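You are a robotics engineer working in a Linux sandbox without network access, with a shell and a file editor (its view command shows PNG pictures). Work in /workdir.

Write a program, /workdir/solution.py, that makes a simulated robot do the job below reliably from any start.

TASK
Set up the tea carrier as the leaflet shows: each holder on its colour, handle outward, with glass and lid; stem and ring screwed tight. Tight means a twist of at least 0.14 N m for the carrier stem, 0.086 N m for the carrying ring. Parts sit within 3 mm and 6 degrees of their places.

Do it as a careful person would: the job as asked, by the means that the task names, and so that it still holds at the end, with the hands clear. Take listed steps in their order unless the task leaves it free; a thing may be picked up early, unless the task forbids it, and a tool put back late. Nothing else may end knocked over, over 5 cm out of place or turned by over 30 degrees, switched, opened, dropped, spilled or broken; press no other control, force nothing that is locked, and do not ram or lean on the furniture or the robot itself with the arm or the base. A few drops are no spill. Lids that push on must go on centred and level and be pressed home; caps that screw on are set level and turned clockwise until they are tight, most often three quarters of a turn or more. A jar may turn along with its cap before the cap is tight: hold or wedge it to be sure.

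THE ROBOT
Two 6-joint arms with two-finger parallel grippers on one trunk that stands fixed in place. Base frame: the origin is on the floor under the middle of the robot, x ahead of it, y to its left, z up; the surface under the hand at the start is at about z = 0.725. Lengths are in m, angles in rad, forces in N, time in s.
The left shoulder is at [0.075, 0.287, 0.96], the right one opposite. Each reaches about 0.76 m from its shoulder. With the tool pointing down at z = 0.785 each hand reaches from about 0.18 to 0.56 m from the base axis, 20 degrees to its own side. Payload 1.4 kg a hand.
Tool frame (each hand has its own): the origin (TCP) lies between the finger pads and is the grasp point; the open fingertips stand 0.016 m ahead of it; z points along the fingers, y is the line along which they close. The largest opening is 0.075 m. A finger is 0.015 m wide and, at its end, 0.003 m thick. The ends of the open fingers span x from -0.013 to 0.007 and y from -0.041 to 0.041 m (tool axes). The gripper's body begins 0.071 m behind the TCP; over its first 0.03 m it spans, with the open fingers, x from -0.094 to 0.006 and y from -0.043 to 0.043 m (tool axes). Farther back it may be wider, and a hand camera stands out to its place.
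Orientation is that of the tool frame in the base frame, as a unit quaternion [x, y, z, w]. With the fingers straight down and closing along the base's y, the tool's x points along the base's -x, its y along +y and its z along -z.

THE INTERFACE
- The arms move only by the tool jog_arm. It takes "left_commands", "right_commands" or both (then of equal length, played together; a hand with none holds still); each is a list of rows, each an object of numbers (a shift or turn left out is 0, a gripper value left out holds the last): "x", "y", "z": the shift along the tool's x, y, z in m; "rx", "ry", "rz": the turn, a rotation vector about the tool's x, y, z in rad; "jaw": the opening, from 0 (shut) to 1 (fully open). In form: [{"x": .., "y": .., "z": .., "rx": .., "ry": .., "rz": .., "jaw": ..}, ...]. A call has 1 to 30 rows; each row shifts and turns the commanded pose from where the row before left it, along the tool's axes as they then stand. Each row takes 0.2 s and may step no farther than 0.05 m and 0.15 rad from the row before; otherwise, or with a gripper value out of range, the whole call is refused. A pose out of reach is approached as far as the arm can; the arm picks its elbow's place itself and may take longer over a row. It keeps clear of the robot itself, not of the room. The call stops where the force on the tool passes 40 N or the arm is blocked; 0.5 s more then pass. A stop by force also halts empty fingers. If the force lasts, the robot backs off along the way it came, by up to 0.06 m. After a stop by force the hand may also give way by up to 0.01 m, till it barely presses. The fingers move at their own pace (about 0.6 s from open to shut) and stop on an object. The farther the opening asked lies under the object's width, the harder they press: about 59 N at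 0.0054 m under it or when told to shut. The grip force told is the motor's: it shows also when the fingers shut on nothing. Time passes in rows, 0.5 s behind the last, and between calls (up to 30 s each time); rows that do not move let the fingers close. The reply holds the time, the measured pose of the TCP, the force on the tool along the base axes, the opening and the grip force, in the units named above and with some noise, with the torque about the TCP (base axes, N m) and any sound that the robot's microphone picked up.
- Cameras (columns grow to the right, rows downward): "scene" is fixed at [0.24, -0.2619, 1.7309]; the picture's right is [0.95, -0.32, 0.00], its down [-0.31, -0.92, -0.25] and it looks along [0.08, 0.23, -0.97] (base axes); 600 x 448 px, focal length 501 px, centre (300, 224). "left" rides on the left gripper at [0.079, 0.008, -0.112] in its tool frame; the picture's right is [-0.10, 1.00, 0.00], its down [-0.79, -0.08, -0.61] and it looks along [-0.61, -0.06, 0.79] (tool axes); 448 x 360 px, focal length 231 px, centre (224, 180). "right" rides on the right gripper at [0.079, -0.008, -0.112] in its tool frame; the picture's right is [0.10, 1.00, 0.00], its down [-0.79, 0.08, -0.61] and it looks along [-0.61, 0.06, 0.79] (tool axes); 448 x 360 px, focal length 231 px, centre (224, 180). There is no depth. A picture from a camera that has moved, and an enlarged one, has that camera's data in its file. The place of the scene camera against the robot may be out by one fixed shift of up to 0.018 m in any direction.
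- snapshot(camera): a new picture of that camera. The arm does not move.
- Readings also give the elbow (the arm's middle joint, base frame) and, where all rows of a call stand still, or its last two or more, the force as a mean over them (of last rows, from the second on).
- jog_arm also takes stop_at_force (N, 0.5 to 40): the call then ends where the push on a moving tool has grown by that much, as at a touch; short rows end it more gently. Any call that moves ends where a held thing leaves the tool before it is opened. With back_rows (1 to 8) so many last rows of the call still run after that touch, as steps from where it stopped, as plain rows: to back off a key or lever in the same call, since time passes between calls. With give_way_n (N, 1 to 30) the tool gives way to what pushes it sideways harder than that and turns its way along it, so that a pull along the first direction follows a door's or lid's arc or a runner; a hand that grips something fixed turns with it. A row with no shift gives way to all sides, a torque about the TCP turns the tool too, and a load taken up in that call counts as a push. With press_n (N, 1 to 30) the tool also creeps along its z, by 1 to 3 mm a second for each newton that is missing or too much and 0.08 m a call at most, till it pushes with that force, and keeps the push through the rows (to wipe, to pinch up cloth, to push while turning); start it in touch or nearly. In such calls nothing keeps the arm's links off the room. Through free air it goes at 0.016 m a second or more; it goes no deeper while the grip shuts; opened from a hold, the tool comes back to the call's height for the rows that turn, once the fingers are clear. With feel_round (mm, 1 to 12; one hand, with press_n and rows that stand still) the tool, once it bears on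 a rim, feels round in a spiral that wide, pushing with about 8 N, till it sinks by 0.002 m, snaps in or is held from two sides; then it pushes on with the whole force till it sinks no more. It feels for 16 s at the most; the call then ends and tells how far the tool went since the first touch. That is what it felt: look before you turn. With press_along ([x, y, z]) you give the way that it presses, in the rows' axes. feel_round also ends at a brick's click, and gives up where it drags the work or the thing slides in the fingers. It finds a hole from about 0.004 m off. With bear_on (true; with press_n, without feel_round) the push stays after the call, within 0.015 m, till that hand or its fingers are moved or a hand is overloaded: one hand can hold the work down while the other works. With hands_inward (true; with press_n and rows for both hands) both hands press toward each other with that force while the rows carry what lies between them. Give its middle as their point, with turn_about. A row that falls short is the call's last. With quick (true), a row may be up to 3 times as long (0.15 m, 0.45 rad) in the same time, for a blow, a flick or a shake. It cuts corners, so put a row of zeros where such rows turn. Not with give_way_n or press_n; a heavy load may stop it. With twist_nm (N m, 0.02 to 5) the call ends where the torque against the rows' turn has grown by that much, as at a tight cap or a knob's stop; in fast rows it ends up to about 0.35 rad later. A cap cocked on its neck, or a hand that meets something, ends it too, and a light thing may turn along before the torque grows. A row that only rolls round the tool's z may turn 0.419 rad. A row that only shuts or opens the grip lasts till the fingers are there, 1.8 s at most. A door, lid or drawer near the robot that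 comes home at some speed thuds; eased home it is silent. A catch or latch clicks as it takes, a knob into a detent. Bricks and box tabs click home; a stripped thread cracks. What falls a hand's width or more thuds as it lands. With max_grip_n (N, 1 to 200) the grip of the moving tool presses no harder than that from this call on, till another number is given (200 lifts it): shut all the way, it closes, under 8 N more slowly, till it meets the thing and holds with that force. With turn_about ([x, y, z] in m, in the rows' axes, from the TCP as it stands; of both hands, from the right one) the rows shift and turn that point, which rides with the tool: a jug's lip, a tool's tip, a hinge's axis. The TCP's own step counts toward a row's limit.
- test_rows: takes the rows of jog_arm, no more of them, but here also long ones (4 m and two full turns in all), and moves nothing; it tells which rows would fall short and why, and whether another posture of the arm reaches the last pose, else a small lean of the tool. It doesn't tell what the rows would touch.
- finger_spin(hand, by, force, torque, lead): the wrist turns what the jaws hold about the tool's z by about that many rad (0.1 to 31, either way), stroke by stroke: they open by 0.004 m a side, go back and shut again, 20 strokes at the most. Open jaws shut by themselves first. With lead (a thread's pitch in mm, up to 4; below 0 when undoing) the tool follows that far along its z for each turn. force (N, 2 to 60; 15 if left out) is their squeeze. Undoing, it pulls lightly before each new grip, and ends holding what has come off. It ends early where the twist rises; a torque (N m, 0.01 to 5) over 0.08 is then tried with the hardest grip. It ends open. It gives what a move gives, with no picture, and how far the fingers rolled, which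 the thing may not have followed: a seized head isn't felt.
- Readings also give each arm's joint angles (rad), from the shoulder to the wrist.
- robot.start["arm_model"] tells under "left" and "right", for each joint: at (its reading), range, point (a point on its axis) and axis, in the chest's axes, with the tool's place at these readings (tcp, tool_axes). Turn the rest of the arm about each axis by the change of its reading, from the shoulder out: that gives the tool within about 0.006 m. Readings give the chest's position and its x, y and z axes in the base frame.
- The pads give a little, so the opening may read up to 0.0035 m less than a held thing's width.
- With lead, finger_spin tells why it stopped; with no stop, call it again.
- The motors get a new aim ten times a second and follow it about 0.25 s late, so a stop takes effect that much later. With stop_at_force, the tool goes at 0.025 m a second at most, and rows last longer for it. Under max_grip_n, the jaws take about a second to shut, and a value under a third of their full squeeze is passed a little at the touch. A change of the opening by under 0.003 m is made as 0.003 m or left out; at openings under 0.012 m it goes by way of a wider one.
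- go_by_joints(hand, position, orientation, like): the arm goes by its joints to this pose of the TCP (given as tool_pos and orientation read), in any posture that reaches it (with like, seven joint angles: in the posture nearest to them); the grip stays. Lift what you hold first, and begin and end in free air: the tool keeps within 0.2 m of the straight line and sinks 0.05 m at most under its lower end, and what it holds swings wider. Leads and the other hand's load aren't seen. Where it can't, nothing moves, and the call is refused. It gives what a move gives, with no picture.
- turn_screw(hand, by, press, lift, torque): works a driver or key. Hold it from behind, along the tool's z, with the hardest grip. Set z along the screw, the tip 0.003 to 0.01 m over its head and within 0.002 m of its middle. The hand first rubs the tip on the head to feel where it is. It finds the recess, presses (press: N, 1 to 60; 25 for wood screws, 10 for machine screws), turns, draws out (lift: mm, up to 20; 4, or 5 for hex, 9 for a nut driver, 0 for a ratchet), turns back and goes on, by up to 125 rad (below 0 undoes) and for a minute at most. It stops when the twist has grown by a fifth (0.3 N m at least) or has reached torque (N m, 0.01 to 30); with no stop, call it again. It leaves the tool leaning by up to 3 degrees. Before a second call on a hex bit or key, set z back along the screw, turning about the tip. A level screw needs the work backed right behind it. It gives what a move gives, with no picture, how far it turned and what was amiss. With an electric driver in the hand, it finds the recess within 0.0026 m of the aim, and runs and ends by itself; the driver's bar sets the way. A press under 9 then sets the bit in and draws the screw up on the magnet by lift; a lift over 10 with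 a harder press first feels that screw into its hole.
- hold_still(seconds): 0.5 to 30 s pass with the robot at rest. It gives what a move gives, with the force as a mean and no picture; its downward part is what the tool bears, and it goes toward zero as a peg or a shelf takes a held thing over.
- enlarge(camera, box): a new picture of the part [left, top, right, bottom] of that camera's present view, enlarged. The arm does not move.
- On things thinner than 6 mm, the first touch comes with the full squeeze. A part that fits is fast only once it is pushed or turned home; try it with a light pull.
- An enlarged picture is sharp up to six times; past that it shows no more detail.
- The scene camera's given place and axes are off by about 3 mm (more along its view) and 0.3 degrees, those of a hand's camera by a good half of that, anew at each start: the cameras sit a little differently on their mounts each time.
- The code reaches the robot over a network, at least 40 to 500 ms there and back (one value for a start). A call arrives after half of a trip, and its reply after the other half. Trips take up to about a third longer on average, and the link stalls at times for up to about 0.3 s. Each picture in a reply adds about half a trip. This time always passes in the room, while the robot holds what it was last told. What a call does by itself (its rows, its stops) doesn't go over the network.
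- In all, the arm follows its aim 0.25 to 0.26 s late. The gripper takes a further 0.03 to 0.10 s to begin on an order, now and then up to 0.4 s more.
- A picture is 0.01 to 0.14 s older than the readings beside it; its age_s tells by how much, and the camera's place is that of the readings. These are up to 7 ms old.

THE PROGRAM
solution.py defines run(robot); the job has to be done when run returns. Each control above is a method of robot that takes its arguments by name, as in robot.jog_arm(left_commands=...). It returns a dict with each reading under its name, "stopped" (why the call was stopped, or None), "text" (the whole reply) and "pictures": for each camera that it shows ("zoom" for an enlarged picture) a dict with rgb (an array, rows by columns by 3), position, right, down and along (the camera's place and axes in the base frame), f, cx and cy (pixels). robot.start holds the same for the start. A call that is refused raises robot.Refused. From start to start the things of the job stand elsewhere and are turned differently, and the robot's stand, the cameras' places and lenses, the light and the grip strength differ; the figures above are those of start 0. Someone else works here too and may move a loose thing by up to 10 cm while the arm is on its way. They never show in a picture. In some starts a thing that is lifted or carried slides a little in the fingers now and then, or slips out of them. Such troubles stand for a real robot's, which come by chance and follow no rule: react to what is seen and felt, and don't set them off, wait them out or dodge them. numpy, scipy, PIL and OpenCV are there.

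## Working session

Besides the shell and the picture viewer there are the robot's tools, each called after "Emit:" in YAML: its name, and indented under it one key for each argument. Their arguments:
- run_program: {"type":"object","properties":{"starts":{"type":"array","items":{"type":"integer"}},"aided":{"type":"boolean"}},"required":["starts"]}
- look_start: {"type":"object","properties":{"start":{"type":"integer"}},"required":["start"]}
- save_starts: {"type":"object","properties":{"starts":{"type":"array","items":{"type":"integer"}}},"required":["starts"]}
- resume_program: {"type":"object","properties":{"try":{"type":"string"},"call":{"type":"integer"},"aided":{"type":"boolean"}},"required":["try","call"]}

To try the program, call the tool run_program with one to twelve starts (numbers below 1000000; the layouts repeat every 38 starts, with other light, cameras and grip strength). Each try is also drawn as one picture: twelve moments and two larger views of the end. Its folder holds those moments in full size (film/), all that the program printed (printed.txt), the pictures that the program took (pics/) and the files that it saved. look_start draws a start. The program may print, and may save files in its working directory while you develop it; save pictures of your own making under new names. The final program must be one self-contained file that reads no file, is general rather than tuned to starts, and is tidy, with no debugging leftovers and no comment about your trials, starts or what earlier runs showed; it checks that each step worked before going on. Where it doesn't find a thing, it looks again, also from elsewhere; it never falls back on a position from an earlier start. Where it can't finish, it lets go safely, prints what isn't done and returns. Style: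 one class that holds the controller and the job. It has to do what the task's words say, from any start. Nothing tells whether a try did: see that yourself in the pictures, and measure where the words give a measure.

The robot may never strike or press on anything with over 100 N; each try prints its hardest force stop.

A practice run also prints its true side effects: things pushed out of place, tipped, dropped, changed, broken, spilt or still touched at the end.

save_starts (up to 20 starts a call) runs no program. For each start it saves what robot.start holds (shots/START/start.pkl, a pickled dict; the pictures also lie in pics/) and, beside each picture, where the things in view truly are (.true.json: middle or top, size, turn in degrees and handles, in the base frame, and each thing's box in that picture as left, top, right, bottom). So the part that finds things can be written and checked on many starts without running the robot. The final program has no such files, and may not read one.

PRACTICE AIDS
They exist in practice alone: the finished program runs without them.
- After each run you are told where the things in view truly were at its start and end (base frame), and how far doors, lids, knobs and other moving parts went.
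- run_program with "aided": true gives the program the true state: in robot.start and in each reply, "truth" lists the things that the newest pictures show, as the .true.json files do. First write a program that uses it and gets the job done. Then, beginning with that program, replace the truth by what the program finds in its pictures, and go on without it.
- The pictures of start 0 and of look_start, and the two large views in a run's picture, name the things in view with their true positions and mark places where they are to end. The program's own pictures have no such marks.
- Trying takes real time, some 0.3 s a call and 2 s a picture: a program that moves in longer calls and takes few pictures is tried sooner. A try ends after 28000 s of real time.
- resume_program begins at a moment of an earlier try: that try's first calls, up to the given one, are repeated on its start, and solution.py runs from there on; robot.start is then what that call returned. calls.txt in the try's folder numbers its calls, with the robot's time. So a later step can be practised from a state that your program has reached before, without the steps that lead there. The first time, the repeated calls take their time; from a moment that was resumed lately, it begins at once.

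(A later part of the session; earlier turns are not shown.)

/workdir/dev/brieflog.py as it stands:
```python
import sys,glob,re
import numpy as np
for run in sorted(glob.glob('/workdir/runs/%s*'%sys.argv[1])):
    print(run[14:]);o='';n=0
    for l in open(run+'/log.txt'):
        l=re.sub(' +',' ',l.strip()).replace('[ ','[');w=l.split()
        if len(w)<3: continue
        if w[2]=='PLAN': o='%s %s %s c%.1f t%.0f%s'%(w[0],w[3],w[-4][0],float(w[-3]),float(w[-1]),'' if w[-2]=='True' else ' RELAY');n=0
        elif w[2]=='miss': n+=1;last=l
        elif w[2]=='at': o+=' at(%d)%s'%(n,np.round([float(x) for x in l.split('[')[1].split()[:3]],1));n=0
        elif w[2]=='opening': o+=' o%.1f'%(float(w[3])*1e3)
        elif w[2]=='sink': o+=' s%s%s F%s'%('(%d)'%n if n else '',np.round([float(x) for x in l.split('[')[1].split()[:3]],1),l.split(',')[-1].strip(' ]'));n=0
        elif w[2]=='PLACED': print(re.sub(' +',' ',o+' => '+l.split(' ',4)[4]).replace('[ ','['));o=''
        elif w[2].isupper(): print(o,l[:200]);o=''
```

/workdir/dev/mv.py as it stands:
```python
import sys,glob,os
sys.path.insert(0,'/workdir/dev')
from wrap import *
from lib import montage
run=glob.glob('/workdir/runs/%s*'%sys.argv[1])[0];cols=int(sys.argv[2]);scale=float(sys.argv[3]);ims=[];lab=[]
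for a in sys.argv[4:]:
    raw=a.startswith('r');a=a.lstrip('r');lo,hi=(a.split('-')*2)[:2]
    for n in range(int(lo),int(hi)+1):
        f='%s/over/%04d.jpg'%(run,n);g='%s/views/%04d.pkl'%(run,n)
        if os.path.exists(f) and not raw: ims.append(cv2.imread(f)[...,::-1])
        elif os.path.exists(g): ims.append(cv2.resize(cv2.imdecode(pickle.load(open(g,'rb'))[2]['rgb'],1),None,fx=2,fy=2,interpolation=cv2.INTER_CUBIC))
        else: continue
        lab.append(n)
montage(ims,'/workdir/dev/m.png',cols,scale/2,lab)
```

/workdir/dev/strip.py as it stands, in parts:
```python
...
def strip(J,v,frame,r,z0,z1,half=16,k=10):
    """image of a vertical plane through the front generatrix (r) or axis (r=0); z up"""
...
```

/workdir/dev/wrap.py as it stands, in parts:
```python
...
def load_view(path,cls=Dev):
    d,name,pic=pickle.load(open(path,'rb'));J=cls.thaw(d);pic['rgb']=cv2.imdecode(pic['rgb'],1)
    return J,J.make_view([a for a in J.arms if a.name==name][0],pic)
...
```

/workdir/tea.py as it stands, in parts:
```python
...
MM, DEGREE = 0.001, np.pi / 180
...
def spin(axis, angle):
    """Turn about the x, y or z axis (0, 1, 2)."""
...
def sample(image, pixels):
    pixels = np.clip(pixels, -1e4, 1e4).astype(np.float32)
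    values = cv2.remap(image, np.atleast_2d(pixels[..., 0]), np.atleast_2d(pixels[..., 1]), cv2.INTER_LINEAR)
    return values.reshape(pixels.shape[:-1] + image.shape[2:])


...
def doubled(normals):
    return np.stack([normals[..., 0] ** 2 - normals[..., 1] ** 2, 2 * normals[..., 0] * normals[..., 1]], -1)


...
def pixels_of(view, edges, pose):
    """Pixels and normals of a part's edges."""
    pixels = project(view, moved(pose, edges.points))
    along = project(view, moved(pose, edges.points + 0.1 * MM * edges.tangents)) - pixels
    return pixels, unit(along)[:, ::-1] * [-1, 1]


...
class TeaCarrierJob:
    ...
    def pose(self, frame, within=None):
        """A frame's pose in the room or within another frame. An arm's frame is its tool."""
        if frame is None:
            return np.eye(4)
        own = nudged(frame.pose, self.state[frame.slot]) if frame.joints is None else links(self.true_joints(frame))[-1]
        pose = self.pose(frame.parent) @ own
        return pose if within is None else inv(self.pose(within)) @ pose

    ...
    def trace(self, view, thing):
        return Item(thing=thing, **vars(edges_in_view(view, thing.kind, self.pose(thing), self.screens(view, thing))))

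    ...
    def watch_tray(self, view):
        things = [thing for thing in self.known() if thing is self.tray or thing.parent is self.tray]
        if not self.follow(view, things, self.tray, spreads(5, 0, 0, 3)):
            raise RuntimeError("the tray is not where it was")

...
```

Emit:
run_program:
  starts: [5,6,7,8,9,10,11,13,14,15]

```text
start 5: the program ran to its end; ended at 1776 s after 998 calls; force stops 0; side effects: none; picture: runs/026_start5/film.png
truly, at the start (base frame, m): tea carrier middle [0.4, -0.095, 0.734], turned -90.0 degrees; red glass holder middle [0.41, 0.073, 0.743], turned 75.0 degrees; small tea glass middle [0.316, -0.281, 0.764], turned 167.0 degrees; tea lid middle [0.595, 0.068, 0.738], turned -67.0 degrees; yellow glass holder middle [0.284, 0.153, 0.743], turned 172.0 degrees; small tea glass middle [0.667, -0.357, 0.764], turned 105.0 degrees; tea lid middle [0.627, -0.015, 0.738], turned 78.0 degrees; green glass holder middle [0.32, 0.061, 0.743], turned -12.0 degrees; small tea glass middle [0.505, -0.252, 0.764], turned 92.0 degrees; tea lid middle [0.578, -0.093, 0.738], turned -85.0 degrees; blue glass holder middle [0.503, 0.058, 0.743], turned 168.0 degrees; small tea glass middle [0.286, -0.372, 0.764], turned 8.0 degrees; tea lid middle [0.61, -0.176, 0.738], turned -65.0 degrees; white glass holder middle [0.423, 0.173, 0.743], turned 59.0 degrees; small tea glass middle [0.411, -0.396, 0.764], turned -175.0 degrees; tea lid middle [0.598, -0.269, 0.738], turned -87.0 degrees
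truly, at the end (base frame, m): tea carrier middle [0.4, -0.095, 0.734], turned -90.0 degrees; red glass holder middle [0.325, -0.096, 0.747], turned 179.0 degrees; tea lid middle [0.381, -0.033, 0.819], turned -89.0 degrees; yellow glass holder middle [0.377, -0.167, 0.747], turned -108.0 degrees; small tea glass middle [0.38, -0.032, 0.772], turned 150.0 degrees; tea lid middle [0.454, -0.057, 0.819], turned 73.0 degrees; green glass holder middle [0.46, -0.139, 0.747], turned -36.0 degrees; small tea glass middle [0.453, -0.134, 0.772], turned 117.0 degrees; tea lid middle [0.453, -0.135, 0.819], turned -102.0 degrees; blue glass holder middle [0.46, -0.052, 0.747], turned 36.0 degrees; small tea glass middle [0.452, -0.057, 0.772], turned 62.0 degrees; tea lid middle [0.38, -0.158, 0.819], turned -55.0 degrees; white glass holder middle [0.378, -0.024, 0.747], turned 108.0 degrees; small tea glass middle [0.379, -0.159, 0.772], turned -157.0 degrees; tea lid middle [0.334, -0.096, 0.819], turned -39.0 degrees; carrier sugar bowl middle [0.4, -0.096, 0.873], turned -131.0 degrees
Mishap: the cover is not where it was
Not done: nothing
real 2567 cpu 167 calls 998

start 6: the program ran to its end; ended at 2054 s after 1085 calls; force stops 0; side effects: none; picture: runs/026_start6/film.png
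truly, at the start (base frame, m): tea carrier middle [0.385, -0.045, 0.734], turned -88.0 degrees; red glass holder middle [0.377, 0.118, 0.743], turned 121.0 degrees; small tea glass middle [0.274, -0.21, 0.764], turned -57.0 degrees; tea lid middle [0.568, 0.152, 0.738], turned -87.0 degrees; yellow glass holder middle [0.316, 0.208, 0.743], turned -1.0 degrees; small tea glass middle [0.407, -0.209, 0.764], turned -93.0 degrees; tea lid middle [0.562, 0.072, 0.738], turned -82.0 degrees; green glass holder middle [0.286, 0.123, 0.743], turned 109.0 degrees; small tea glass middle [0.541, -0.211, 0.764], turned -109.0 degrees; tea lid middle [0.577, -0.015, 0.738], turned -66.0 degrees; blue glass holder middle [0.475, 0.12, 0.743], turned 42.0 degrees; small tea glass middle [0.306, -0.326, 0.764], turned 20.0 degrees; tea lid middle [0.569, -0.116, 0.738], turned 140.0 degrees; white glass holder middle [0.405, 0.219, 0.743], turned 55.0 degrees; small tea glass middle [0.427, -0.305, 0.764], turned 73.0 degrees; tea lid middle [0.616, -0.212, 0.738], turned 90.0 degrees
truly, at the end (base frame, m): tea carrier middle [0.385, -0.045, 0.734], turned -89.0 degrees; red glass holder middle [0.311, -0.047, 0.747], turned -179.0 degrees; tea lid middle [0.367, -0.108, 0.819], turned -115.0 degrees; yellow glass holder middle [0.364, -0.117, 0.747], turned -105.0 degrees; tea lid middle [0.441, -0.082, 0.819], turned -117.0 degrees; green glass holder middle [0.446, -0.087, 0.747], turned -35.0 degrees; small tea glass middle [0.363, 0.016, 0.772], turned -59.0 degrees; tea lid middle [0.439, -0.005, 0.819], turned -79.0 degrees; blue glass holder middle [0.444, 0.001, 0.747], turned 38.0 degrees; tea lid middle [0.32, -0.046, 0.819], turned 161.0 degrees; white glass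 holder middle [0.36, 0.024, 0.747], turned 109.0 degrees; small tea glass middle [0.439, -0.082, 0.772], turned 150.0 degrees; tea lid middle [0.363, 0.017, 0.819], turned 122.0 degrees; carrier sugar bowl middle [0.385, -0.046, 0.873], turned -133.0 degrees; copper bowl cover middle [0.386, -0.045, 0.893], turned -86.0 degrees; carrier stem middle [0.385, -0.045, 0.823], turned 6.0 degrees
Mishap: the right arm was stopped: stopped in row 7 (right hand): the held thing left the tool; the commanded pose is now the measured one
Mishap: the right hand does not get to its place
Not done: nothing
real 2968 cpu 276 calls 1085

start 7: the program ran to its end; ended at 1954 s after 922 calls; force stops 0; side effects: none; picture: runs/026_start7/film.png
truly, at the start (base frame, m): tea carrier middle [0.316, -0.083, 0.734], turned -91.0 degrees; red glass holder middle [0.357, 0.078, 0.743], turned 35.0 degrees; small tea glass middle [0.251, -0.262, 0.764], turned 133.0 degrees; tea lid middle [0.53, 0.075, 0.738], turned -90.0 degrees; yellow glass holder middle [0.243, 0.187, 0.743], turned 15.0 degrees; small tea glass middle [0.347, -0.241, 0.764], turned -87.0 degrees; tea lid middle [0.507, -0.012, 0.738], turned -7.0 degrees; green glass holder middle [0.261, 0.089, 0.743], turned 51.0 degrees; small tea glass middle [0.445, -0.246, 0.764], turned 5.0 degrees; tea lid middle [0.536, -0.103, 0.738], turned -109.0 degrees; blue glass holder middle [0.445, 0.08, 0.743], turned 53.0 degrees; small tea glass middle [0.273, -0.356, 0.764], turned -162.0 degrees; tea lid middle [0.552, -0.213, 0.738], turned -111.0 degrees; white glass holder middle [0.37, 0.182, 0.743], turned 120.0 degrees; small tea glass middle [0.351, -0.387, 0.764], turned -84.0 degrees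; tea lid middle [0.531, -0.394, 0.738], turned 56.0 degrees
truly, at the end (base frame, m): tea carrier middle [0.316, -0.082, 0.734], turned -91.0 degrees; red glass holder middle [0.241, -0.08, 0.747], turned 180.0 degrees; small tea glass middle [0.369, -0.122, 0.772], turned 155.0 degrees; tea lid middle [0.37, -0.045, 0.819], turned -116.0 degrees; yellow glass holder middle [0.291, -0.152, 0.747], turned -112.0 degrees; small tea glass middle [0.298, -0.019, 0.772], turned -51.0 degrees; tea lid middle [0.37, -0.122, 0.819], turned -7.0 degrees; green glass holder middle [0.375, -0.127, 0.747], turned -37.0 degrees; small tea glass middle [0.25, -0.081, 0.772], turned 44.0 degrees; tea lid middle [0.294, -0.146, 0.819], turned -99.0 degrees; tea lid middle [0.251, -0.081, 0.819], turned -53.0 degrees; white glass holder middle [0.295, -0.01, 0.747], turned 107.0 degrees; small tea glass middle [0.294, -0.145, 0.772], turned -13.0 degrees; tea lid middle [0.297, -0.02, 0.819], turned 104.0 degrees; carrier sugar bowl middle [0.316, -0.082, 0.873], turned 147.0 degrees; copper bowl cover middle [0.317, -0.081, 0.893], turned 25.0 degrees
Mishap: the holder for the white place is not where it was
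Not done: nothing
real 2853 cpu 169 calls 922

start 8: the program ran to its end; ended at 1710 s after 866 calls; force stops 0; side effects: none; picture: runs/026_start8/film.png
truly, at the start (base frame, m): tea carrier middle [0.35, -0.095, 0.734], turned -90.0 degrees; red glass holder middle [0.357, 0.078, 0.743], turned 35.0 degrees; small tea glass middle [0.275, -0.242, 0.764], turned -11.0 degrees; tea lid middle [0.53, 0.075, 0.738], turned -90.0 degrees; yellow glass holder middle [0.259, 0.182, 0.743], turned 180.0 degrees; small tea glass middle [0.374, -0.253, 0.764], turned -79.0 degrees; tea lid middle [0.545, -0.011, 0.738], turned 109.0 degrees; green glass holder middle [0.258, 0.071, 0.743], turned 26.0 degrees; small tea glass middle [0.628, -0.362, 0.764], turned -21.0 degrees; tea lid middle [0.561, -0.102, 0.738], turned -91.0 degrees; blue glass holder middle [0.445, 0.08, 0.743], turned 53.0 degrees; small tea glass middle [0.235, -0.35, 0.764], turned -178.0 degrees; tea lid middle [0.51, -0.177, 0.738], turned -93.0 degrees; white glass holder middle [0.354, 0.17, 0.743], turned 59.0 degrees; small tea glass middle [0.362, -0.384, 0.764], turned 23.0 degrees; tea lid middle [0.485, -0.27, 0.738], turned -132.0 degrees
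truly, at the end (base frame, m): tea carrier middle [0.35, -0.095, 0.734], turned -90.0 degrees; red glass holder middle [0.275, -0.094, 0.747], turned -180.0 degrees; yellow glass holder middle [0.327, -0.165, 0.747], turned -108.0 degrees; small tea glass middle [0.284, -0.094, 0.772], turned -51.0 degrees; tea lid middle [0.331, -0.032, 0.819], turned 125.0 degrees; small tea glass middle [0.33, -0.032, 0.772], turned -151.0 degrees; tea lid middle [0.284, -0.095, 0.819], turned -64.0 degrees; white glass holder middle [0.328, -0.024, 0.747], turned 108.0 degrees; small tea glass middle [0.328, -0.156, 0.772], turned 73.0 degrees; tea lid middle [0.329, -0.157, 0.819], turned -112.0 degrees; carrier sugar bowl middle [0.35, -0.095, 0.873], turned -127.0 degrees; copper bowl cover middle [0.35, -0.094, 0.893], turned 51.0 degrees; carrier stem middle [0.35, -0.095, 0.823], turned 17.0 degrees; carrying ring middle [0.211, -0.232, 0.733], turned -166.0 degrees; stem block middle [0.486, -0.375, 0.745], turned -75.0 degrees
Mishap: the fingers missed the holder for the yellow place
Mishap: no hand can bring the ring to its place
Mishap: no hand can bring the ring to its place
Mishap: no hand can bring the ring to its place
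Stopped: the step with the ring could not be finished
Not done: ring
real 2431 cpu 332 calls 866

start 9: the program ran to its end; ended at 2217 s after 1006 calls; force stops 0; side effects: none; picture: runs/026_start9/film.png
truly, at the start (base frame, m): tea carrier middle [0.438, 0.044, 0.734], turned -89.0 degrees; red glass holder middle [0.457, 0.228, 0.743], turned 35.0 degrees; small tea glass middle [0.382, -0.126, 0.764], turned 176.0 degrees; tea lid middle [0.657, 0.242, 0.738], turned -107.0 degrees; yellow glass holder middle [0.34, 0.319, 0.743], turned 13.0 degrees; small tea glass middle [0.462, -0.127, 0.764], turned 94.0 degrees; tea lid middle [0.676, 0.132, 0.738], turned -95.0 degrees; green glass holder middle [0.349, 0.222, 0.743], turned 50.0 degrees; small tea glass middle [0.537, -0.128, 0.764], turned -83.0 degrees; tea lid middle [0.627, 0.044, 0.738], turned -120.0 degrees; blue glass holder middle [0.545, 0.225, 0.743], turned 53.0 degrees; small tea glass middle [0.297, -0.174, 0.764], turned 133.0 degrees; tea lid middle [0.748, -0.226, 0.738], turned 160.0 degrees; white glass holder middle [0.44, 0.336, 0.743], turned -53.0 degrees; small tea glass middle [0.394, -0.228, 0.764], turned 63.0 degrees; tea lid middle [0.642, -0.089, 0.738], turned 25.0 degrees
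truly, at the end (base frame, m): tea carrier middle [0.438, 0.043, 0.734], turned -89.0 degrees; red glass holder middle [0.364, 0.041, 0.747], turned -178.0 degrees; small tea glass middle [0.419, -0.019, 0.772], turned 179.0 degrees; tea lid middle [0.373, 0.042, 0.819], turned -136.0 degrees; yellow glass holder middle [0.417, -0.028, 0.747], turned -106.0 degrees; small tea glass middle [0.49, 0.083, 0.772], turned 107.0 degrees; tea lid middle [0.493, 0.005, 0.819], turned -110.0 degrees; green glass holder middle [0.5, 0.0, 0.747], turned -35.0 degrees; small tea glass middle [0.417, 0.106, 0.772], turned -54.0 degrees; tea lid middle [0.419, -0.019, 0.819], turned -106.0 degrees; blue glass holder middle [0.498, 0.088, 0.747], turned 38.0 degrees; small tea glass middle [0.372, 0.042, 0.772], turned 174.0 degrees; tea lid middle [0.489, 0.084, 0.819], turned -144.0 degrees; white glass holder middle [0.414, 0.114, 0.747], turned 109.0 degrees; small tea glass middle [0.492, 0.006, 0.772], turned 88.0 degrees; tea lid middle [0.418, 0.107, 0.819], turned 54.0 degrees
Not done: nothing
real 3134 cpu 150 calls 1006

start 10: the program ran to its end; ended at 2024 s after 1117 calls; force stops 0; side effects: none; picture: runs/026_start10/film.png
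truly, at the start (base frame, m): tea carrier middle [0.412, -0.039, 0.734], turned -92.0 degrees; red glass holder middle [0.414, 0.109, 0.743], turned 178.0 degrees; small tea glass middle [0.259, -0.145, 0.764], turned 171.0 degrees; tea lid middle [0.6, 0.144, 0.738], turned -75.0 degrees; yellow glass holder middle [0.313, 0.223, 0.743], turned 41.0 degrees; small tea glass middle [0.365, -0.221, 0.764], turned -84.0 degrees; tea lid middle [0.58, 0.058, 0.738], turned -85.0 degrees; green glass holder middle [0.316, 0.125, 0.743], turned -102.0 degrees; small tea glass middle [0.468, -0.207, 0.764], turned 77.0 degrees; tea lid middle [0.571, -0.12, 0.738], turned -76.0 degrees; blue glass holder middle [0.504, 0.14, 0.743], turned -180.0 degrees; small tea glass middle [0.336, -0.304, 0.764], turned 152.0 degrees; tea lid middle [0.556, -0.205, 0.738], turned 119.0 degrees; white glass holder middle [0.404, 0.22, 0.743], turned 59.0 degrees; small tea glass middle [0.42, -0.292, 0.764], turned 0.0 degrees; tea lid middle [0.746, -0.298, 0.738], turned -108.0 degrees
truly, at the end (base frame, m): tea carrier middle [0.413, -0.038, 0.734], turned -92.0 degrees; red glass holder middle [0.339, -0.036, 0.747], turned 177.0 degrees; small tea glass middle [0.348, -0.035, 0.772], turned -180.0 degrees; tea lid middle [0.348, -0.036, 0.819], turned -106.0 degrees; yellow glass holder middle [0.388, -0.109, 0.747], turned -113.0 degrees; small tea glass middle [0.39, -0.101, 0.772], turned -73.0 degrees; tea lid middle [0.468, -0.002, 0.819], turned -101.0 degrees; green glass holder middle [0.471, -0.085, 0.747], turned -39.0 degrees; small tea glass middle [0.469, -0.002, 0.772], turned 103.0 degrees; tea lid middle [0.466, -0.079, 0.819], turned -65.0 degrees;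 blue glass holder middle [0.475, 0.003, 0.747], turned 35.0 degrees; small tea glass middle [0.466, -0.08, 0.772], turned -178.0 degrees; tea lid middle [0.392, -0.102, 0.819], turned 139.0 degrees; white glass holder middle [0.393, 0.033, 0.747], turned 106.0 degrees; small tea glass middle [0.395, 0.025, 0.772], turned 25.0 degrees; tea lid middle [0.396, 0.025, 0.819], turned -60.0 degrees
Mishap: the left hand does not get to its place
Mishap: the glass for the green place is not where it was
Mishap: the glass for the white place is not where it was
Not done: nothing
real 2833 cpu 234 calls 1117

start 11: the program ran to its end; ended at 1956 s after 1038 calls; force stops 0; side effects: none; picture: runs/026_start11/film.png
truly, at the start (base frame, m): tea carrier middle [0.436, 0.001, 0.734], turned -92.0 degrees; red glass holder middle [0.457, 0.178, 0.743], turned 35.0 degrees; small tea glass middle [0.653, -0.162, 0.764], turned -11.0 degrees; tea lid middle [0.637, 0.163, 0.738], turned -91.0 degrees; yellow glass holder middle [0.353, 0.308, 0.743], turned 121.0 degrees; small tea glass middle [0.398, -0.171, 0.764], turned -79.0 degrees; tea lid middle [0.609, 0.085, 0.738], turned -103.0 degrees; green glass holder middle [0.356, 0.17, 0.743], turned 48.0 degrees; small tea glass middle [0.532, -0.17, 0.764], turned -175.0 degrees; tea lid middle [0.634, -0.001, 0.738], turned -67.0 degrees; blue glass holder middle [0.545, 0.18, 0.743], turned 53.0 degrees; small tea glass middle [0.355, -0.266, 0.764], turned 169.0 degrees; tea lid middle [0.598, -0.082, 0.738], turned -91.0 degrees; white glass holder middle [0.454, 0.27, 0.743], turned 59.0 degrees; small tea glass middle [0.448, -0.256, 0.764], turned -101.0 degrees; tea lid middle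 [0.752, -0.267, 0.738], turned 146.0 degrees
truly, at the end (base frame, m): tea carrier middle [0.436, 0.0, 0.734], turned -92.0 degrees; red glass holder middle [0.361, 0.002, 0.747], turned -178.0 degrees; small tea glass middle [0.491, 0.036, 0.772], turned 41.0 degrees; tea lid middle [0.371, 0.003, 0.819], turned -124.0 degrees; yellow glass holder middle [0.41, -0.07, 0.747], turned -110.0 degrees; small tea glass middle [0.489, -0.041, 0.772], turned -70.0 degrees; tea lid middle [0.491, 0.035, 0.819], turned -108.0 degrees; green glass holder middle [0.494, -0.047, 0.747], turned -44.0 degrees; small tea glass middle [0.37, 0.003, 0.772], turned -138.0 degrees; tea lid middle [0.49, -0.041, 0.819], turned -52.0 degrees; blue glass holder middle [0.498, 0.042, 0.747], turned 39.0 degrees; small tea glass middle [0.418, 0.064, 0.772], turned -156.0 degrees; tea lid middle [0.413, -0.062, 0.819], turned -83.0 degrees; white glass holder middle [0.416, 0.072, 0.747], turned 106.0 degrees; small tea glass middle [0.413, -0.061, 0.772], turned -143.0 degrees; tea lid middle [0.417, 0.064, 0.819], turned 161.0 degrees
Mishap: the lid for the green place is not where it was
Not done: nothing
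real 2726 cpu 154 calls 1038

start 13: the program ran to its end; ended at 1978 s after 1108 calls; force stops 0; side effects: none; picture: runs/026_start13/film.png
truly, at the start (base frame, m): tea carrier middle [0.382, -0.046, 0.734], turned -87.0 degrees; red glass holder middle [0.416, 0.119, 0.743], turned -143.0 degrees; small tea glass middle [0.298, -0.224, 0.764], turned -5.0 degrees; tea lid middle [0.552, 0.122, 0.738], turned -68.0 degrees; yellow glass holder middle [0.299, 0.222, 0.743], turned 42.0 degrees; small tea glass middle [0.309, -0.339, 0.764], turned 34.0 degrees; tea lid middle [0.607, 0.04, 0.738], turned -86.0 degrees; green glass holder middle [0.315, 0.125, 0.743], turned 54.0 degrees; small tea glass middle [0.399, -0.238, 0.764], turned -63.0 degrees; tea lid middle [0.731, 0.238, 0.738], turned -108.0 degrees; blue glass holder middle [0.6, -0.048, 0.743], turned -173.0 degrees; small tea glass middle [0.746, -0.292, 0.764], turned 22.0 degrees; tea lid middle [0.555, -0.125, 0.738], turned -83.0 degrees; white glass holder middle [0.404, 0.22, 0.743], turned 59.0 degrees; small tea glass middle [0.389, -0.336, 0.764], turned 91.0 degrees; tea lid middle [0.532, -0.215, 0.738], turned -96.0 degrees
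truly, at the end (base frame, m): tea carrier middle [0.382, -0.046, 0.734], turned -87.0 degrees; red glass holder middle [0.307, -0.05, 0.747], turned -178.0 degrees; tea lid middle [0.358, 0.016, 0.819], turned -97.0 degrees; yellow glass holder middle [0.363, -0.118, 0.747], turned -105.0 degrees; small tea glass middle [0.316, -0.05, 0.772], turned 87.0 degrees; tea lid middle [0.433, -0.005, 0.819], turned -97.0 degrees; green glass holder middle [0.443, -0.086, 0.747], turned -33.0 degrees; small tea glass middle [0.365, -0.11, 0.772], turned -38.0 degrees; tea lid middle [0.437, -0.082, 0.819], turned -141.0 degrees; small tea glass middle [0.358, 0.015, 0.772], turned 22.0 degrees; tea lid middle [0.316, -0.049, 0.819], turned -46.0 degrees; white glass holder middle [0.354, 0.024, 0.747], turned 111.0 degrees; small tea glass middle [0.436, -0.081, 0.772], turned 163.0 degrees; tea lid middle [0.364, -0.11, 0.819], turned -79.0 degrees; carrier sugar bowl middle [0.382, -0.047, 0.873], turned -129.0 degrees; copper bowl cover middle [0.382, -0.046, 0.893], turned -46.0 degrees
Mishap: the holder for the white place is not where it was
Mishap: the left arm was stopped: stopped in row 7 (left hand): the held thing left the tool; the commanded pose is now the measured one
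Mishap: the lid for the red place is not where it was
Not done: nothing
real 2766 cpu 235 calls 1108

start 14: the program ran to its end; ended at 1998 s after 1068 calls; force stops 0; side effects: none; picture: runs/026_start14/film.png
truly, at the start (base frame, m): tea carrier middle [0.374, -0.109, 0.734], turned -94.0 degrees; red glass holder middle [0.407, 0.078, 0.743], turned 35.0 degrees; small tea glass middle [0.31, -0.274, 0.764], turned -75.0 degrees; tea lid middle [0.595, 0.076, 0.738], turned -86.0 degrees; yellow glass holder middle [0.314, 0.17, 0.743], turned 8.0 degrees; small tea glass middle [0.41, -0.355, 0.764], turned -116.0 degrees; tea lid middle [0.592, -0.006, 0.738], turned -88.0 degrees; green glass holder middle [0.305, 0.063, 0.743], turned -36.0 degrees; small tea glass middle [0.494, -0.267, 0.764], turned -99.0 degrees; tea lid middle [0.569, -0.111, 0.738], turned -89.0 degrees; blue glass holder middle [0.496, 0.066, 0.743], turned 57.0 degrees; small tea glass middle [0.298, -0.363, 0.764], turned 163.0 degrees; tea lid middle [0.563, -0.191, 0.738], turned -89.0 degrees; white glass holder middle [0.404, 0.17, 0.743], turned 59.0 degrees; small tea glass middle [0.686, -0.387, 0.764], turned -59.0 degrees; tea lid middle [0.595, -0.279, 0.738], turned -90.0 degrees
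truly, at the end (base frame, m): tea carrier middle [0.373, -0.109, 0.734], turned -94.0 degrees; tea lid middle [0.307, -0.106, 0.819], turned -121.0 degrees; small tea glass middle [0.428, -0.073, 0.772], turned -16.0 degrees; tea lid middle [0.358, -0.045, 0.819], turned -84.0 degrees; green glass holder middle [0.431, -0.157, 0.747], turned -40.0 degrees; tea lid middle [0.425, -0.151, 0.819], turned -79.0 degrees; blue glass holder middle [0.436, -0.069, 0.747], turned 34.0 degrees; small tea glass middle [0.424, -0.152, 0.772], turned -158.0 degrees; tea lid middle [0.349, -0.17, 0.819], turned -61.0 degrees; white glass holder middle [0.355, -0.036, 0.747], turned 105.0 degrees; small tea glass middle [0.358, -0.045, 0.772], turned -11.0 degrees; tea lid middle [0.429, -0.074, 0.819], turned -68.0 degrees; carrier sugar bowl middle [0.374, -0.11, 0.873], turned -123.0 degrees; copper bowl cover middle [0.373, -0.109, 0.893], turned -107.0 degrees; carrier stem middle [0.373, -0.109, 0.823], turned -6.0 degrees; carrying ring middle [0.373, -0.109, 0.929], turned 59.0 degrees
Mishap: the holder for the blue place is not where it was
Mishap: the right arm was stopped: stopped in row 6 (right hand): the held thing left the tool; the commanded pose is now the measured one
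Not done: nothing
real 2843 cpu 201 calls 1068

start 15: the program ran to its end; ended at 597 s after 323 calls; force stops 0; side effects: none; picture: runs/026_start15/film.png
truly, at the start (base frame, m): tea carrier middle [0.372, -0.093, 0.734], turned -89.0 degrees; red glass holder middle [0.364, 0.077, 0.743], turned 50.0 degrees; small tea glass middle [0.274, -0.293, 0.764], turned -144.0 degrees; tea lid middle [0.546, -0.016, 0.738], turned -23.0 degrees; yellow glass holder middle [0.222, 0.179, 0.743], turned -119.0 degrees; small tea glass middle [0.36, -0.251, 0.764], turned -104.0 degrees; tea lid middle [0.668, 0.163, 0.738], turned 98.0 degrees; green glass holder middle [0.255, 0.076, 0.743], turned 50.0 degrees; small tea glass middle [0.453, -0.247, 0.764], turned 88.0 degrees; tea lid middle [0.532, -0.113, 0.738], turned -83.0 degrees; blue glass holder middle [0.472, 0.086, 0.743], turned 171.0 degrees; small tea glass middle [0.23, -0.376, 0.764], turned 83.0 degrees; tea lid middle [0.543, -0.193, 0.738], turned -97.0 degrees; white glass holder middle [0.329, 0.189, 0.743], turned -60.0 degrees; small tea glass middle [0.315, -0.387, 0.764], turned 17.0 degrees; tea lid middle [0.551, -0.303, 0.738], turned -73.0 degrees
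truly, at the end (base frame, m): tea carrier middle [0.372, -0.093, 0.734], turned -89.0 degrees; red glass holder middle [0.297, -0.095, 0.747], turned -177.0 degrees; small tea glass middle [0.274, -0.293, 0.764], turned -144.0 degrees; tea lid middle [0.546, -0.016, 0.738], turned -23.0 degrees; yellow glass holder middle [0.247, 0.123, 0.743], turned 160.0 degrees; small tea glass middle [0.36, -0.251, 0.764], turned -104.0 degrees; tea lid middle [0.668, 0.163, 0.738], turned 98.0 degrees; green glass holder middle [0.321, 0.018, 0.749], turned 22.0 degrees; small tea glass middle [0.453, -0.247, 0.764], turned 88.0 degrees; tea lid middle [0.532, -0.113, 0.738], turned -83.0 degrees; blue glass holder middle [0.431, -0.049, 0.747], turned 37.0 degrees; small tea glass middle [0.23, -0.376, 0.764], turned 83.0 degrees; tea lid middle [0.543, -0.193, 0.738], turned -97.0 degrees; white glass holder middle [0.348, -0.023, 0.747], turned 109.0 degrees; small tea glass middle [0.315, -0.387, 0.764], turned 17.0 degrees; tea lid middle [0.551, -0.303, 0.738], turned -73.0 degrees
Mishap: the right arm was stopped: stopped in row 9 (right hand): the held thing left the tool; the commanded pose is now the measured one
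Mishap: the holder for the green place is not where it was
Mishap: the left hand does not get to its place
Stopped: the step with the holder could not be finished
Not done: holder for the yellow place, holder for the green place, glass for the red place, glass for the yellow place, glass for the green place, glass for the blue place, glass for the white place, lid for the red place, lid for the yellow place, lid for the green place, lid for the blue place, lid for the white place, stem, bowl, cover, ring
real 715 cpu 68 calls 323
```

```bash
cd /workdir; sort -k2 -n /tmp/mon.txt | tail -1; cat > dev/sum.py <<'E'
import sys,glob,re
import numpy as np
for run in sorted(glob.glob('/workdir/runs/%s*'%sys.argv[1]),key=lambda r:int(r.split('start')[-1])):
    L=[re.sub(' +',' ',l.strip()).replace('[ ','[') for l in open(run+'/log.txt')];o=[];st=None
    for l in L:
        w=l.split()
        if len(w)<3: continue
        if w[2]=='PLAN': cur='%s/%s %s%s'%(w[3],w[6][0] if w[4]=='for' else '',w[-4][0],'' if w[-2]=='True' else '>');n=0
        if w[2]=='PLAN' and w[-2]!='True': o.append('%s relay %s'%(w[0],cur))
        if w[2]=='MISHAP': o.append('%s [%s] %s'%(w[0],cur,l.split('MISHAP')[1][:60]))
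        if w[2]=='WHERE' and '(' in l: o.append(l.split('WHERE')[1])
        if w[2] in('ROUTE','STOP','SEATED','NOTE'): o.append(l[:110])
        if w[2]=='STROKE': st=l
        if w[2]=='READINGS': o.append(l.split('READINGS')[1])
        if w[2]=='PLACED' and w[3] in('stem','ring'): o.append('%s %s strokes z%s'%(w[3],st.split()[3],st.split('[')[1].split()[2]))
    print(run[14:],' | '.join(o),'\n')
E
python dev/sum.py 026
```

```text
02:50:59 2027 21 3.34
026_start5 475 t899 SEATED [1. -0.4 -1.3] [-0. -0. 0.] |  [0.56, 0.54, 0.54, 0.52] | stem 8 strokes z7.7] | 631 [cover/ l]  the cover is not where it was | 713 relay ring/ r> | 756 t1420 SEATED [-0.2 -0.3 0.8] [-0.3 0.2 0.3] |  [0.28, 0.24, 0.25, 0.23] | ring 24 strokes z178.1] 

026_start6 492 t969 SEATED [3.9 -0.4 -3.3] [0.1 -0.5 0. ] |  [0.58, 0.56, 0.56, 0.59] | stem 8 strokes z6.9] | 665 relay ring/ r> | 679 [ring/ r>]  the right arm was stopped: stopped in row 7 (right hand): t |  [(0.0, '[598.4 -338. 783.7] [94.8 34. 21.1]')] | 740 relay ring/ r> | 753 [ring/ r>]  the right hand does not get to its place | 810 relay ring/ r> | 852 t1691 SEATED [-0.4 -0.8 0.9] [-0.5 0.6 0.4] |  [0.19, 0.17, 0.18, 0.18] |  [0.35, 0.37, 0.35, 0.35] | ring 22 strokes z178.4] 

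026_start7 90 [holder/w l]  the holder for the white place is not where it was | 237 relay holder/y l> | 546 t1208 SEATED [2.8 -0.5 -2.8] [-0.1 -0.4 -0.1] |  [0.27, 0.14, 0.19, 0.17] |  [0.55, 0.58, 0.53, 0.55] | stem 8 strokes z6.7] | 741 t1610 SEATED [-0.4 -1.5 1. ] [-0.7 0.4 0.4] |  [0.26, 0.23, 0.2, 0.22] |  [0.43, 0.41, 0.34, 0.38] | ring 12 strokes z178.6] 

026_start8 173 [holder/y l]  the fingers missed the holder for the yellow place | 575 t1131 SEATED [0.7 -0.3 -0.9] [-0. -0.2 0. ] |  [0.47, 0.45, 0.49, 0.46] | stem 8 strokes z8.1] | 749 [ring/ l]  no hand can bring the ring to its place | 806 [ring/ l]  no hand can bring the ring to its place | 863 [ring/ l]  no hand can bring the ring to its place 

026_start9 503 t1172 SEATED [0.6 -0.4 -0.4] [-0.1 -0. 0. ] |  [0.39, 0.37, 0.32, 0.33] | stem 10 strokes z8.3] | 688 relay ring/ r> | 755 t1738 SEATED [-1.1 0.7 2.5] [1.9 1.3 -0.2] |  [0.43, 0.26, 0.29, 0.23] | ring 25 strokes z178.2] 

026_start10 189 [holder/y l]  the left hand does not get to its place |  [(0.0471, '[378.8 -101.4 736.1] [-0.2 0.1 -110.9]')] | 308 [glass/g r]  the glass for the green place is not where it was | 449 [glass/w r]  the glass for the white place is not where it was | 723 t1330 SEATED [0.7 0.2 -2.8] [-0.4 1.1 0.2] |  [0.56, 0.59, 0.58, 0.59] | stem 8 strokes z7.2] | 896 relay ring/ r> | 935 t1737 SEATED [-0.4 1.3 1.5] [6.3 0.5 1.1] |  [0.23, 0.18, 0.17, 0.16] |  [0.36, 0.32, 0.32, 0.28] | ring 14 strokes z178.8] 

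026_start11 416 [lid/g r]  the lid for the green place is not where it was | 556 t1083 SEATED [1.2 0.4 -0.6] [0.2 -0.2 -0.1] |  [0.47, 0.45, 0.45, 0.47] | stem 8 strokes z8.2] | 748 relay ring/ r> | 793 t1573 SEATED [-0.1 0.2 0.4] [-0.2 0.5 0.1] |  [0.18, 0.13, 0.12, 0.1] |  [0.41, 0.44, 0.4, 0.36] | ring 24 strokes z178.3] 

026_start13 140 [holder/w l]  the holder for the white place is not where it was | 205 [holder/w l]  the left arm was stopped: stopped in row 7 (left hand): the |  [(0.0388, '[422.6 131.2 764.8] [0.3 0.7 60.3]')] | 310 relay holder/b r> | 505 [lid/r r]  the lid for the red place is not where it was | 707 t1285 SEATED [0.9 -0.1 -1.4] [-0.1 0. -0.1] |  [0.28, 0.11, 0.11, 0.19] |  [0.37, 0.4, 0.35, 0.37] | stem 8 strokes z7.6] | 895 relay ring/ r> | 933 t1704 SEATED [0.2 -0.5 0.5] [-0.4 0.2 0.6] |  [0.35, 0.33, 0.29, 0.3] | ring 12 strokes z178.4] 

026_start14 140 [holder/b r]  the holder for the blue place is not where it was | 424 [lid/w r]  the right arm was stopped: stopped in row 6 (right hand): t |  [(0.0, '[583.6 -285.6 762.6] [-0.2 0.7 0.2]')] | 595 t1141 SEATED [0.9 -0.3 -1.3] [-0. -0.1 -0.1] |  [0.25, 0.2, 0.2, 0.21] |  [0.48, 0.47, 0.42, 0.44] | stem 8 strokes z7.9] | 783 relay ring/ r> | 826 t1613 SEATED [0.1 -0. 1.1] [-0.4 0.6 0.3] |  [0.33, 0.29, 0.26, 0.21] | ring 24 strokes z178.4] 

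026_start15 99 [holder/g r]  the right arm was stopped: stopped in row 9 (right hand): t |  [(0.0259, '[351.5 -14.5 799.1] [0.2 0.3 7.7]')] | 230 [holder/g l]  the holder for the green place is not where it was | 314 [holder/y l]  the left hand does not get to its place 
```

```bash
cd /workdir && python dev/brieflog.py 026_start11 | cut -c1-200 | head -22; cat > dev/t9.py <<'E'
from wrap import *
import glob
run,idx=sys.argv[1],int(sys.argv[2])
for f in sorted(glob.glob('/workdir/runs/%s/views/*.pkl'%run))[38:]:
    if int(f[-8:-4])>int(sys.argv[3]): break
    J,v=load_view(f);p=J.parts[idx];J.say=lambda *a:0
    if p.parent is not J.tray: continue
    tr=J.trace(v,p);hp=tr.points[:,0]>.027
    if hp.sum()<12: continue
    J.watch_tray(v) if 1 else 0
    best=[]
    for a in np.arange(-10,10.1,1):
        P=J.pose(p)@spin(2,a*DEGREE);e=Item(points=tr.points[hp],tangents=tr.tangents[hp]);px,n=pixels_of(v,e,P)
        best.append((sample(v.edges,px)*doubled(n)).sum(-1).mean())
    print(f[-8:-4],hp.sum(),'%d:%.2f'%(np.argmax(best)-10,max(best)),end=' | ')
E
cd dev; python t9.py 026_start11 2 560 2>&1 | tail -3
```

```text
026_start11
 86 t150 CHECKPOINT holder
86 holder l c2.5 t10 at(2)[-1. 0.9 0.3] o46.8 s(3)[-0.2 -0.5 0.6] F2.1 => for the blue place 0.56 [-0.4 0.1 0. ] [-0.1 0.1 1.1]
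109 holder l c2.6 t0 at(2)[-0.4 1.3 -0.4] o47.2 s(6)[-0.7 -0.7 -0.3] F2.8 => for the white place 0.6 [0.1 0.4 0.1] [-0. 0.2 0. ]
134 holder r c2.9 t20 at(2)[-0.9 -0. 1.7] o46.9 s(5)[0.2 -1.3 -0.1] F1.5 => for the green place 0.64 [0.6 -0.7 0.1] [-0. -0.4 0.2]
160 holder l c3.2 t5 at(2)[1.4 0. 0. ] o47.8 s(3)[0.2 -0.7 -0.1] F0.9 => for the red place 0.56 [0.3 0.6 -0. ] [0.1 -0.3 -0.3]
184 holder l c3.2 t0 at(2)[-0.5 1. -0.1] o48.0 s(5)[0.2 0.1 -0.2] F1.6 => for the yellow place 0.59 [0.2 -0. 0.1] [-0.2 -0.1 -0.1]
 209 t411 CHECKPOINT glass
209 glass r c0.0 t5 at(3)[0.2 -0.6 1.7] o49.0 s(3)[-0.6 0.2 22.6] F-0.8 s[-0.2 -0. -1. ] F2.4 => for the red place 0.45 [-0. -0.5 0.3] [-0.2 -0.4 -0.1]
235 glass r c0.1 t10 at(2)[0.9 -0.2 0.8] o48.6 s(12)[0.2 -0.1 25.4] F-0.5 s[0.9 0.2 0.1] F5.2 => for the green place 0.44 [-0.2 -0.6 0.1] [-0.4 0.4 -0.4]
267 glass r c0.1 t10 at(2)[0.8 0.1 -0.6] o48.6 s(4)[0.3 -0.3 21.9] F-0.2 s[0.9 0.9 0.5] F-0.2 => for the white place 0.41 [0.9 0.7 -0. ] [-0. -0.3 -0. ]
291 glass r c0.1 t0 at(3)[1. 1.3 -1.2] o48.5 s(3)[0.4 0.8 22.2] F0.0 s[1.1 1. -0.9] F2.6 => for the yellow place 0.47 [0.1 1. 0.3] [0.4 -0.2 0.3]
315 glass r c1.2 t35 at(2)[0.4 -1.5 0.8] o49.4 s(5)[0.6 -0.4 22.6] F-0.3 s[0.9 0.7 0.2] F1.0 => for the blue place 0.38 [0.5 0. 0.2] [0.1 -0.6 0. ]
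 340 t671 CHECKPOINT lid
340 lid r c1.9 t25 at(1)[0.4 -2.3 1.4] o12.5 s(3)[0.2 -0.3 0.2] F-0.2 => for the yellow place 0.71 [-0.3 -0.3 -0.1] [-0.1 -0.1 -0.1]
361 lid l c2.2 t30 at(2)[0.2 0.2 2. ] o13.0 s(5)[1.8 -0.7 -0.1] F0.7 => for the blue place 0.65 [1.5 -0.8 -0.1] [0.1 0.1 0.2]
387 lid l c2.2 t30 at(3)[2. 0.4 0.7] o12.8 s(4)[1.1 -1.1 0. ] F0.7 => for the red place 0.64 [1.3 0.1 -0. ] [-0.1 -0. 0. ]
411 lid r c2.6 t40 416 t830 MISHAP the lid for the green place is not where it was
 416 t830 WHERE []
481 lid r c2.2 t35 at(1)[-1.4 -0.5 -1.8] o12.5 s(7)[1.8 0.4 0.3] F0.4 => for the green place 0.67 [2. -0.2 0.1] [-0.1 -0.1 -0.2]
506 lid r c6.3 t55 at(5)[1.3 -0.2 0.9] o12.8 s(3)[0.2 0.3 -0.4] F0.5 => for the white place 0.61 [-0.1 0.4 -0.4] [0.1 -0.1 -0.1]
 532 t1032 CHECKPOINT stem
0160 37 -6:0.78 | 0215 24 -6:0.60 | 0239 24 -9:0.62 | 0248 42 -5:0.68 | 0252 48 -5:0.64 | 0267 57 -6:0.77 | 0305 29 -6:0.79 | 0307 33 -6:0.22 | 0352 46 -5:0.78 | 0355 53 -6:0.78 | 0361 57 -6:0.64 | 0376 19 -6:0.32 | 0379 21 9:-0.01 | 0425 14 -5:0.51 | 0429 15 -4:0.55 | 0439 12 -4:0.34 | 0461 27 -6:0.64 | 0463 30 -6:0.53 | 0493 56 -5:0.77 | 0496 60 -6:0.72 | 0506 16 -5:0.67 | 
```

```bash
cd /workdir && sed -n '/^134 .*PLAN /,/^160 .*PLACED/p' runs/026_start11/log.txt | grep -v miss | cut -c1-140; python dev/mv.py 026_start11 4 .75 135-160
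```

```text
134 t254 PLAN holder for the green place right 2.8840745134778665 True 20.00000000000001
139 t274 follow 139 [207, 228] 0.0s holder:0.49 [-3.4 -0.1  1.7]
143 t280 follow 143 [228, 243] 0.0s holder:0.55 [-0.3 -0.3  0.3]
144 t282   at [-0.93 -0.02  1.71  0.02  0.05  0.05]
145 t284   opening 0.0469 22.4
147 t286 follow 147 [157, 177] 0.0s holder:0.66 [-1.1 -0.6  0.7]
149 t293 follow 149 [178, 186] 0.0s holder:0.76 [-0.1  0.   0.1]
149 t293 follow 149 [502, 497] 0.1s tray:0.69 [-0.7  3.7  0.4] holder:0.70 [-0.7  3.7  0.3]
151 t296 follow 151 [172, 182] 0.0s holder:0.72 [-0.1 -0.   0.1]
151 t296 follow 151 [313, 436] 0.1s tray:0.68 [-1.2  2.3  0.4] holder:0.72 [-1.3  2.6  0.5]
156 t308   sink -0.004 [ 0.23 -1.27 -0.11 -0.18 -0.23 -0.23] [-0.9, 0.0, 1.5]
160 t312 follow 160 [450, 456] 0.1s tray:0.66 [ 0.9 -0.2  0.4] holder:0.64 [0.6 0.1 0.6]
160 t312 PLACED holder for the green place 0.64 [ 0.6 -0.7  0.1] [-0.  -0.4  0.2]
```

View /workdir/dev/m.png

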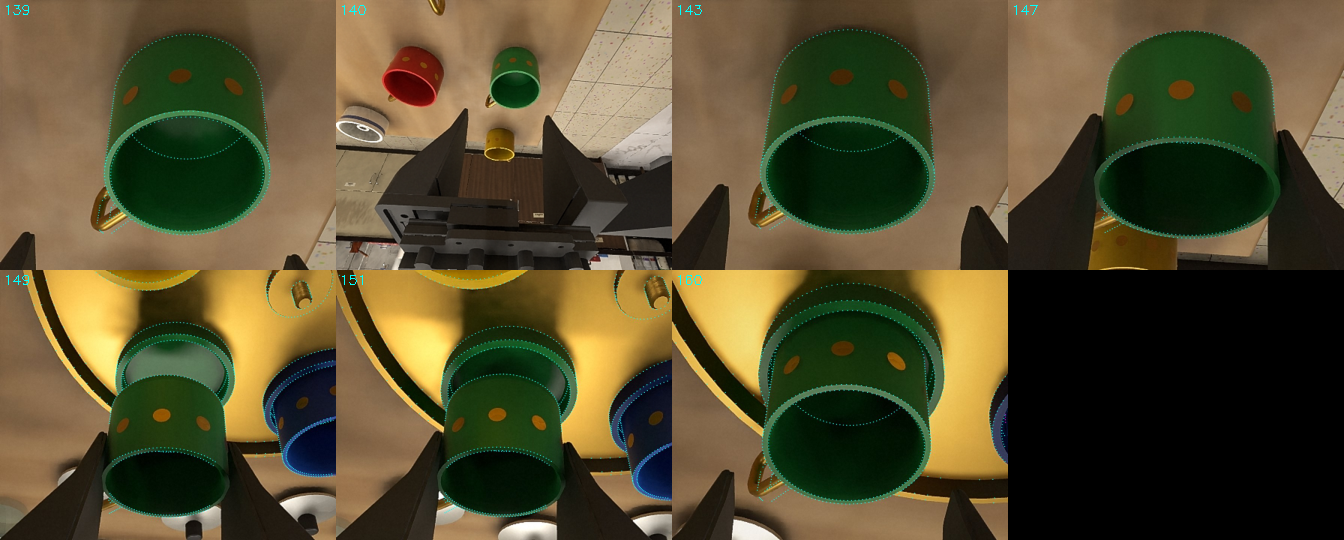

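```bash
cd /workdir && for a in "10 172 190" "15 296 315" "6 740 754"; do set -- $a; echo START $1; awk -v a=$2 -v b=$3 '$1>=a&&$1<=b' runs/026_start$1/log.txt | grep -v "^[0-9]* t[0-9]* \(glass\|lid\|holder\|bowl\|cover\|stem\|ring\)" | cut -c1-110 | tail -13; done; python dev/mv.py 026_start10 4 .5 179-181; cp dev/m.png dev/m1.png; python dev/mv.py 026_start15 6 .5 100-106 230 300-306; cp dev/m.png dev/m2.png; python dev/mv.py 026_start6 6 .5 676-686 743-745; cp dev/m.png dev/m3.png; python - <<'E'
import cv2,numpy as np
I=[cv2.imread('/workdir/dev/m%d.png'%k) for k in (2,3)];w=max(i.shape[1] for i in I)
cv2.imwrite('/workdir/dev/m.png',np.vstack([np.pad(i,((0,0),(0,w-i.shape[1]),(0,0))) for i in I]))
E
```

```text
START 10
180 t344 follow 180 [130, 138] 0.0s holder:0.46 [0.1 0.1 0. ]
180 t344 follow 180 [115, 324] 0.2s tray:0.51 [ 2.2 -3.7  0.4] holder:0.61 [ 2.3 -3.8  0.4] holder:0.43 [ 2.1 
181 t346   miss [-0.75  1.6  -4.21  0.81  0.47  0.22]
182 t349   miss [ 1.51 -2.56 -1.32 -0.08 -0.02 -0.1 ]
183 t351   miss [ 1.02 -1.33  3.12 -0.05 -0.   -0.27]
184 t354   miss [ 0.17 -0.19  7.41 -0.02  0.15  0.02]
185 t356   miss [ 2.01 -2.36 -3.1  -0.15 -0.37  0.16]
186 t358   miss [ 2.32 -2.72 -0.64 -0.38 -0.2  -0.03]
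187 t361   miss [ 1.14 -1.27  3.16 -0.08 -0.18  0.15]
188 t363   miss [ 0.62 -1.33  1.59  0.02  0.03 -0.25]
189 t366   miss [ 0.21 -0.68  4.34  0.05  0.03  0.15]
189 t366 MISHAP the left hand does not get to its place
189 t366 WHERE [(0.0471, '[ 378.8 -101.4  736.1] [  -0.2    0.1 -110.9]')]
START 15
304 t554   miss [ 5.66 -5.27 -1.1   0.47  0.48 -0.11]
305 t554 follow 305 [79, 167] 0.1s holder:0.45 [ 3.2  3.1 -4.7]
305 t554 follow 305 [167, 191] 0.1s tray:0.36 [-1.5  0.8  0.4] holder:0.67 [-1.4  0.7  0.3]
306 t557   miss [ 10.81 -10.17   0.23  -0.99  -0.46   0.32]
307 t560   miss [ 1.25 -3.91 -2.98  0.86  0.98 -0.24]
308 t562   miss [ 5.25 -6.04  1.04  0.36  0.3  -0.03]
309 t564   miss [ 4.62 -2.02 -7.14  1.43  0.25 -0.07]
310 t567   miss [ 5.73 -9.53  1.82 -0.67  0.43 -0.01]
311 t569   miss [ 13.21 -12.54  14.41  -1.4   -1.63  -0.03]
312 t572   miss [ 1.93 -3.71 -7.09  0.6   1.36 -0.  ]
313 t574   miss [ -1.36   3.04 -18.22   2.51   2.18   0.09]
314 t576   miss [12.46 -8.04  1.26 -0.04 -1.36 -0.03]
314 t576 MISHAP the left hand does not get to its place
START 6
740 t1437 PLAN ring right 6.331389554714681 False 25.000000000000018
743 t1472 follow 743 [86, 118] 0.1s ring:0.46 [ 1.4 -0.4  2.5]
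745 t1475   miss [ 1.34 -1.83 -0.56 -0.18  0.04  0.19]
746 t1478   miss [14.31 -1.53  7.64 -0.19 -3.46 -0.32]
747 t1480   miss [ 5.97 -1.12  6.52 -0.09 -1.49  0.07]
748 t1483   miss [-8.55  0.44 -4.32 -0.02  2.02 -0.08]
749 t1485   miss [10.6  -1.55  6.65 -0.34 -2.6  -0.17]
750 t1488   miss [-4.24  0.45  0.83  0.05  0.96 -0.27]
751 t1490   miss [-17.7    2.45 -26.3    0.78   4.88   0.27]
752 t1492   miss [10.18 -1.11 12.71 -0.32 -2.7   0.08]
753 t1495   miss [-5.54  0.56 -6.33  0.16  1.51 -0.2 ]
753 t1495 MISHAP the right hand does not get to its place
753 t1495 WHERE []
```

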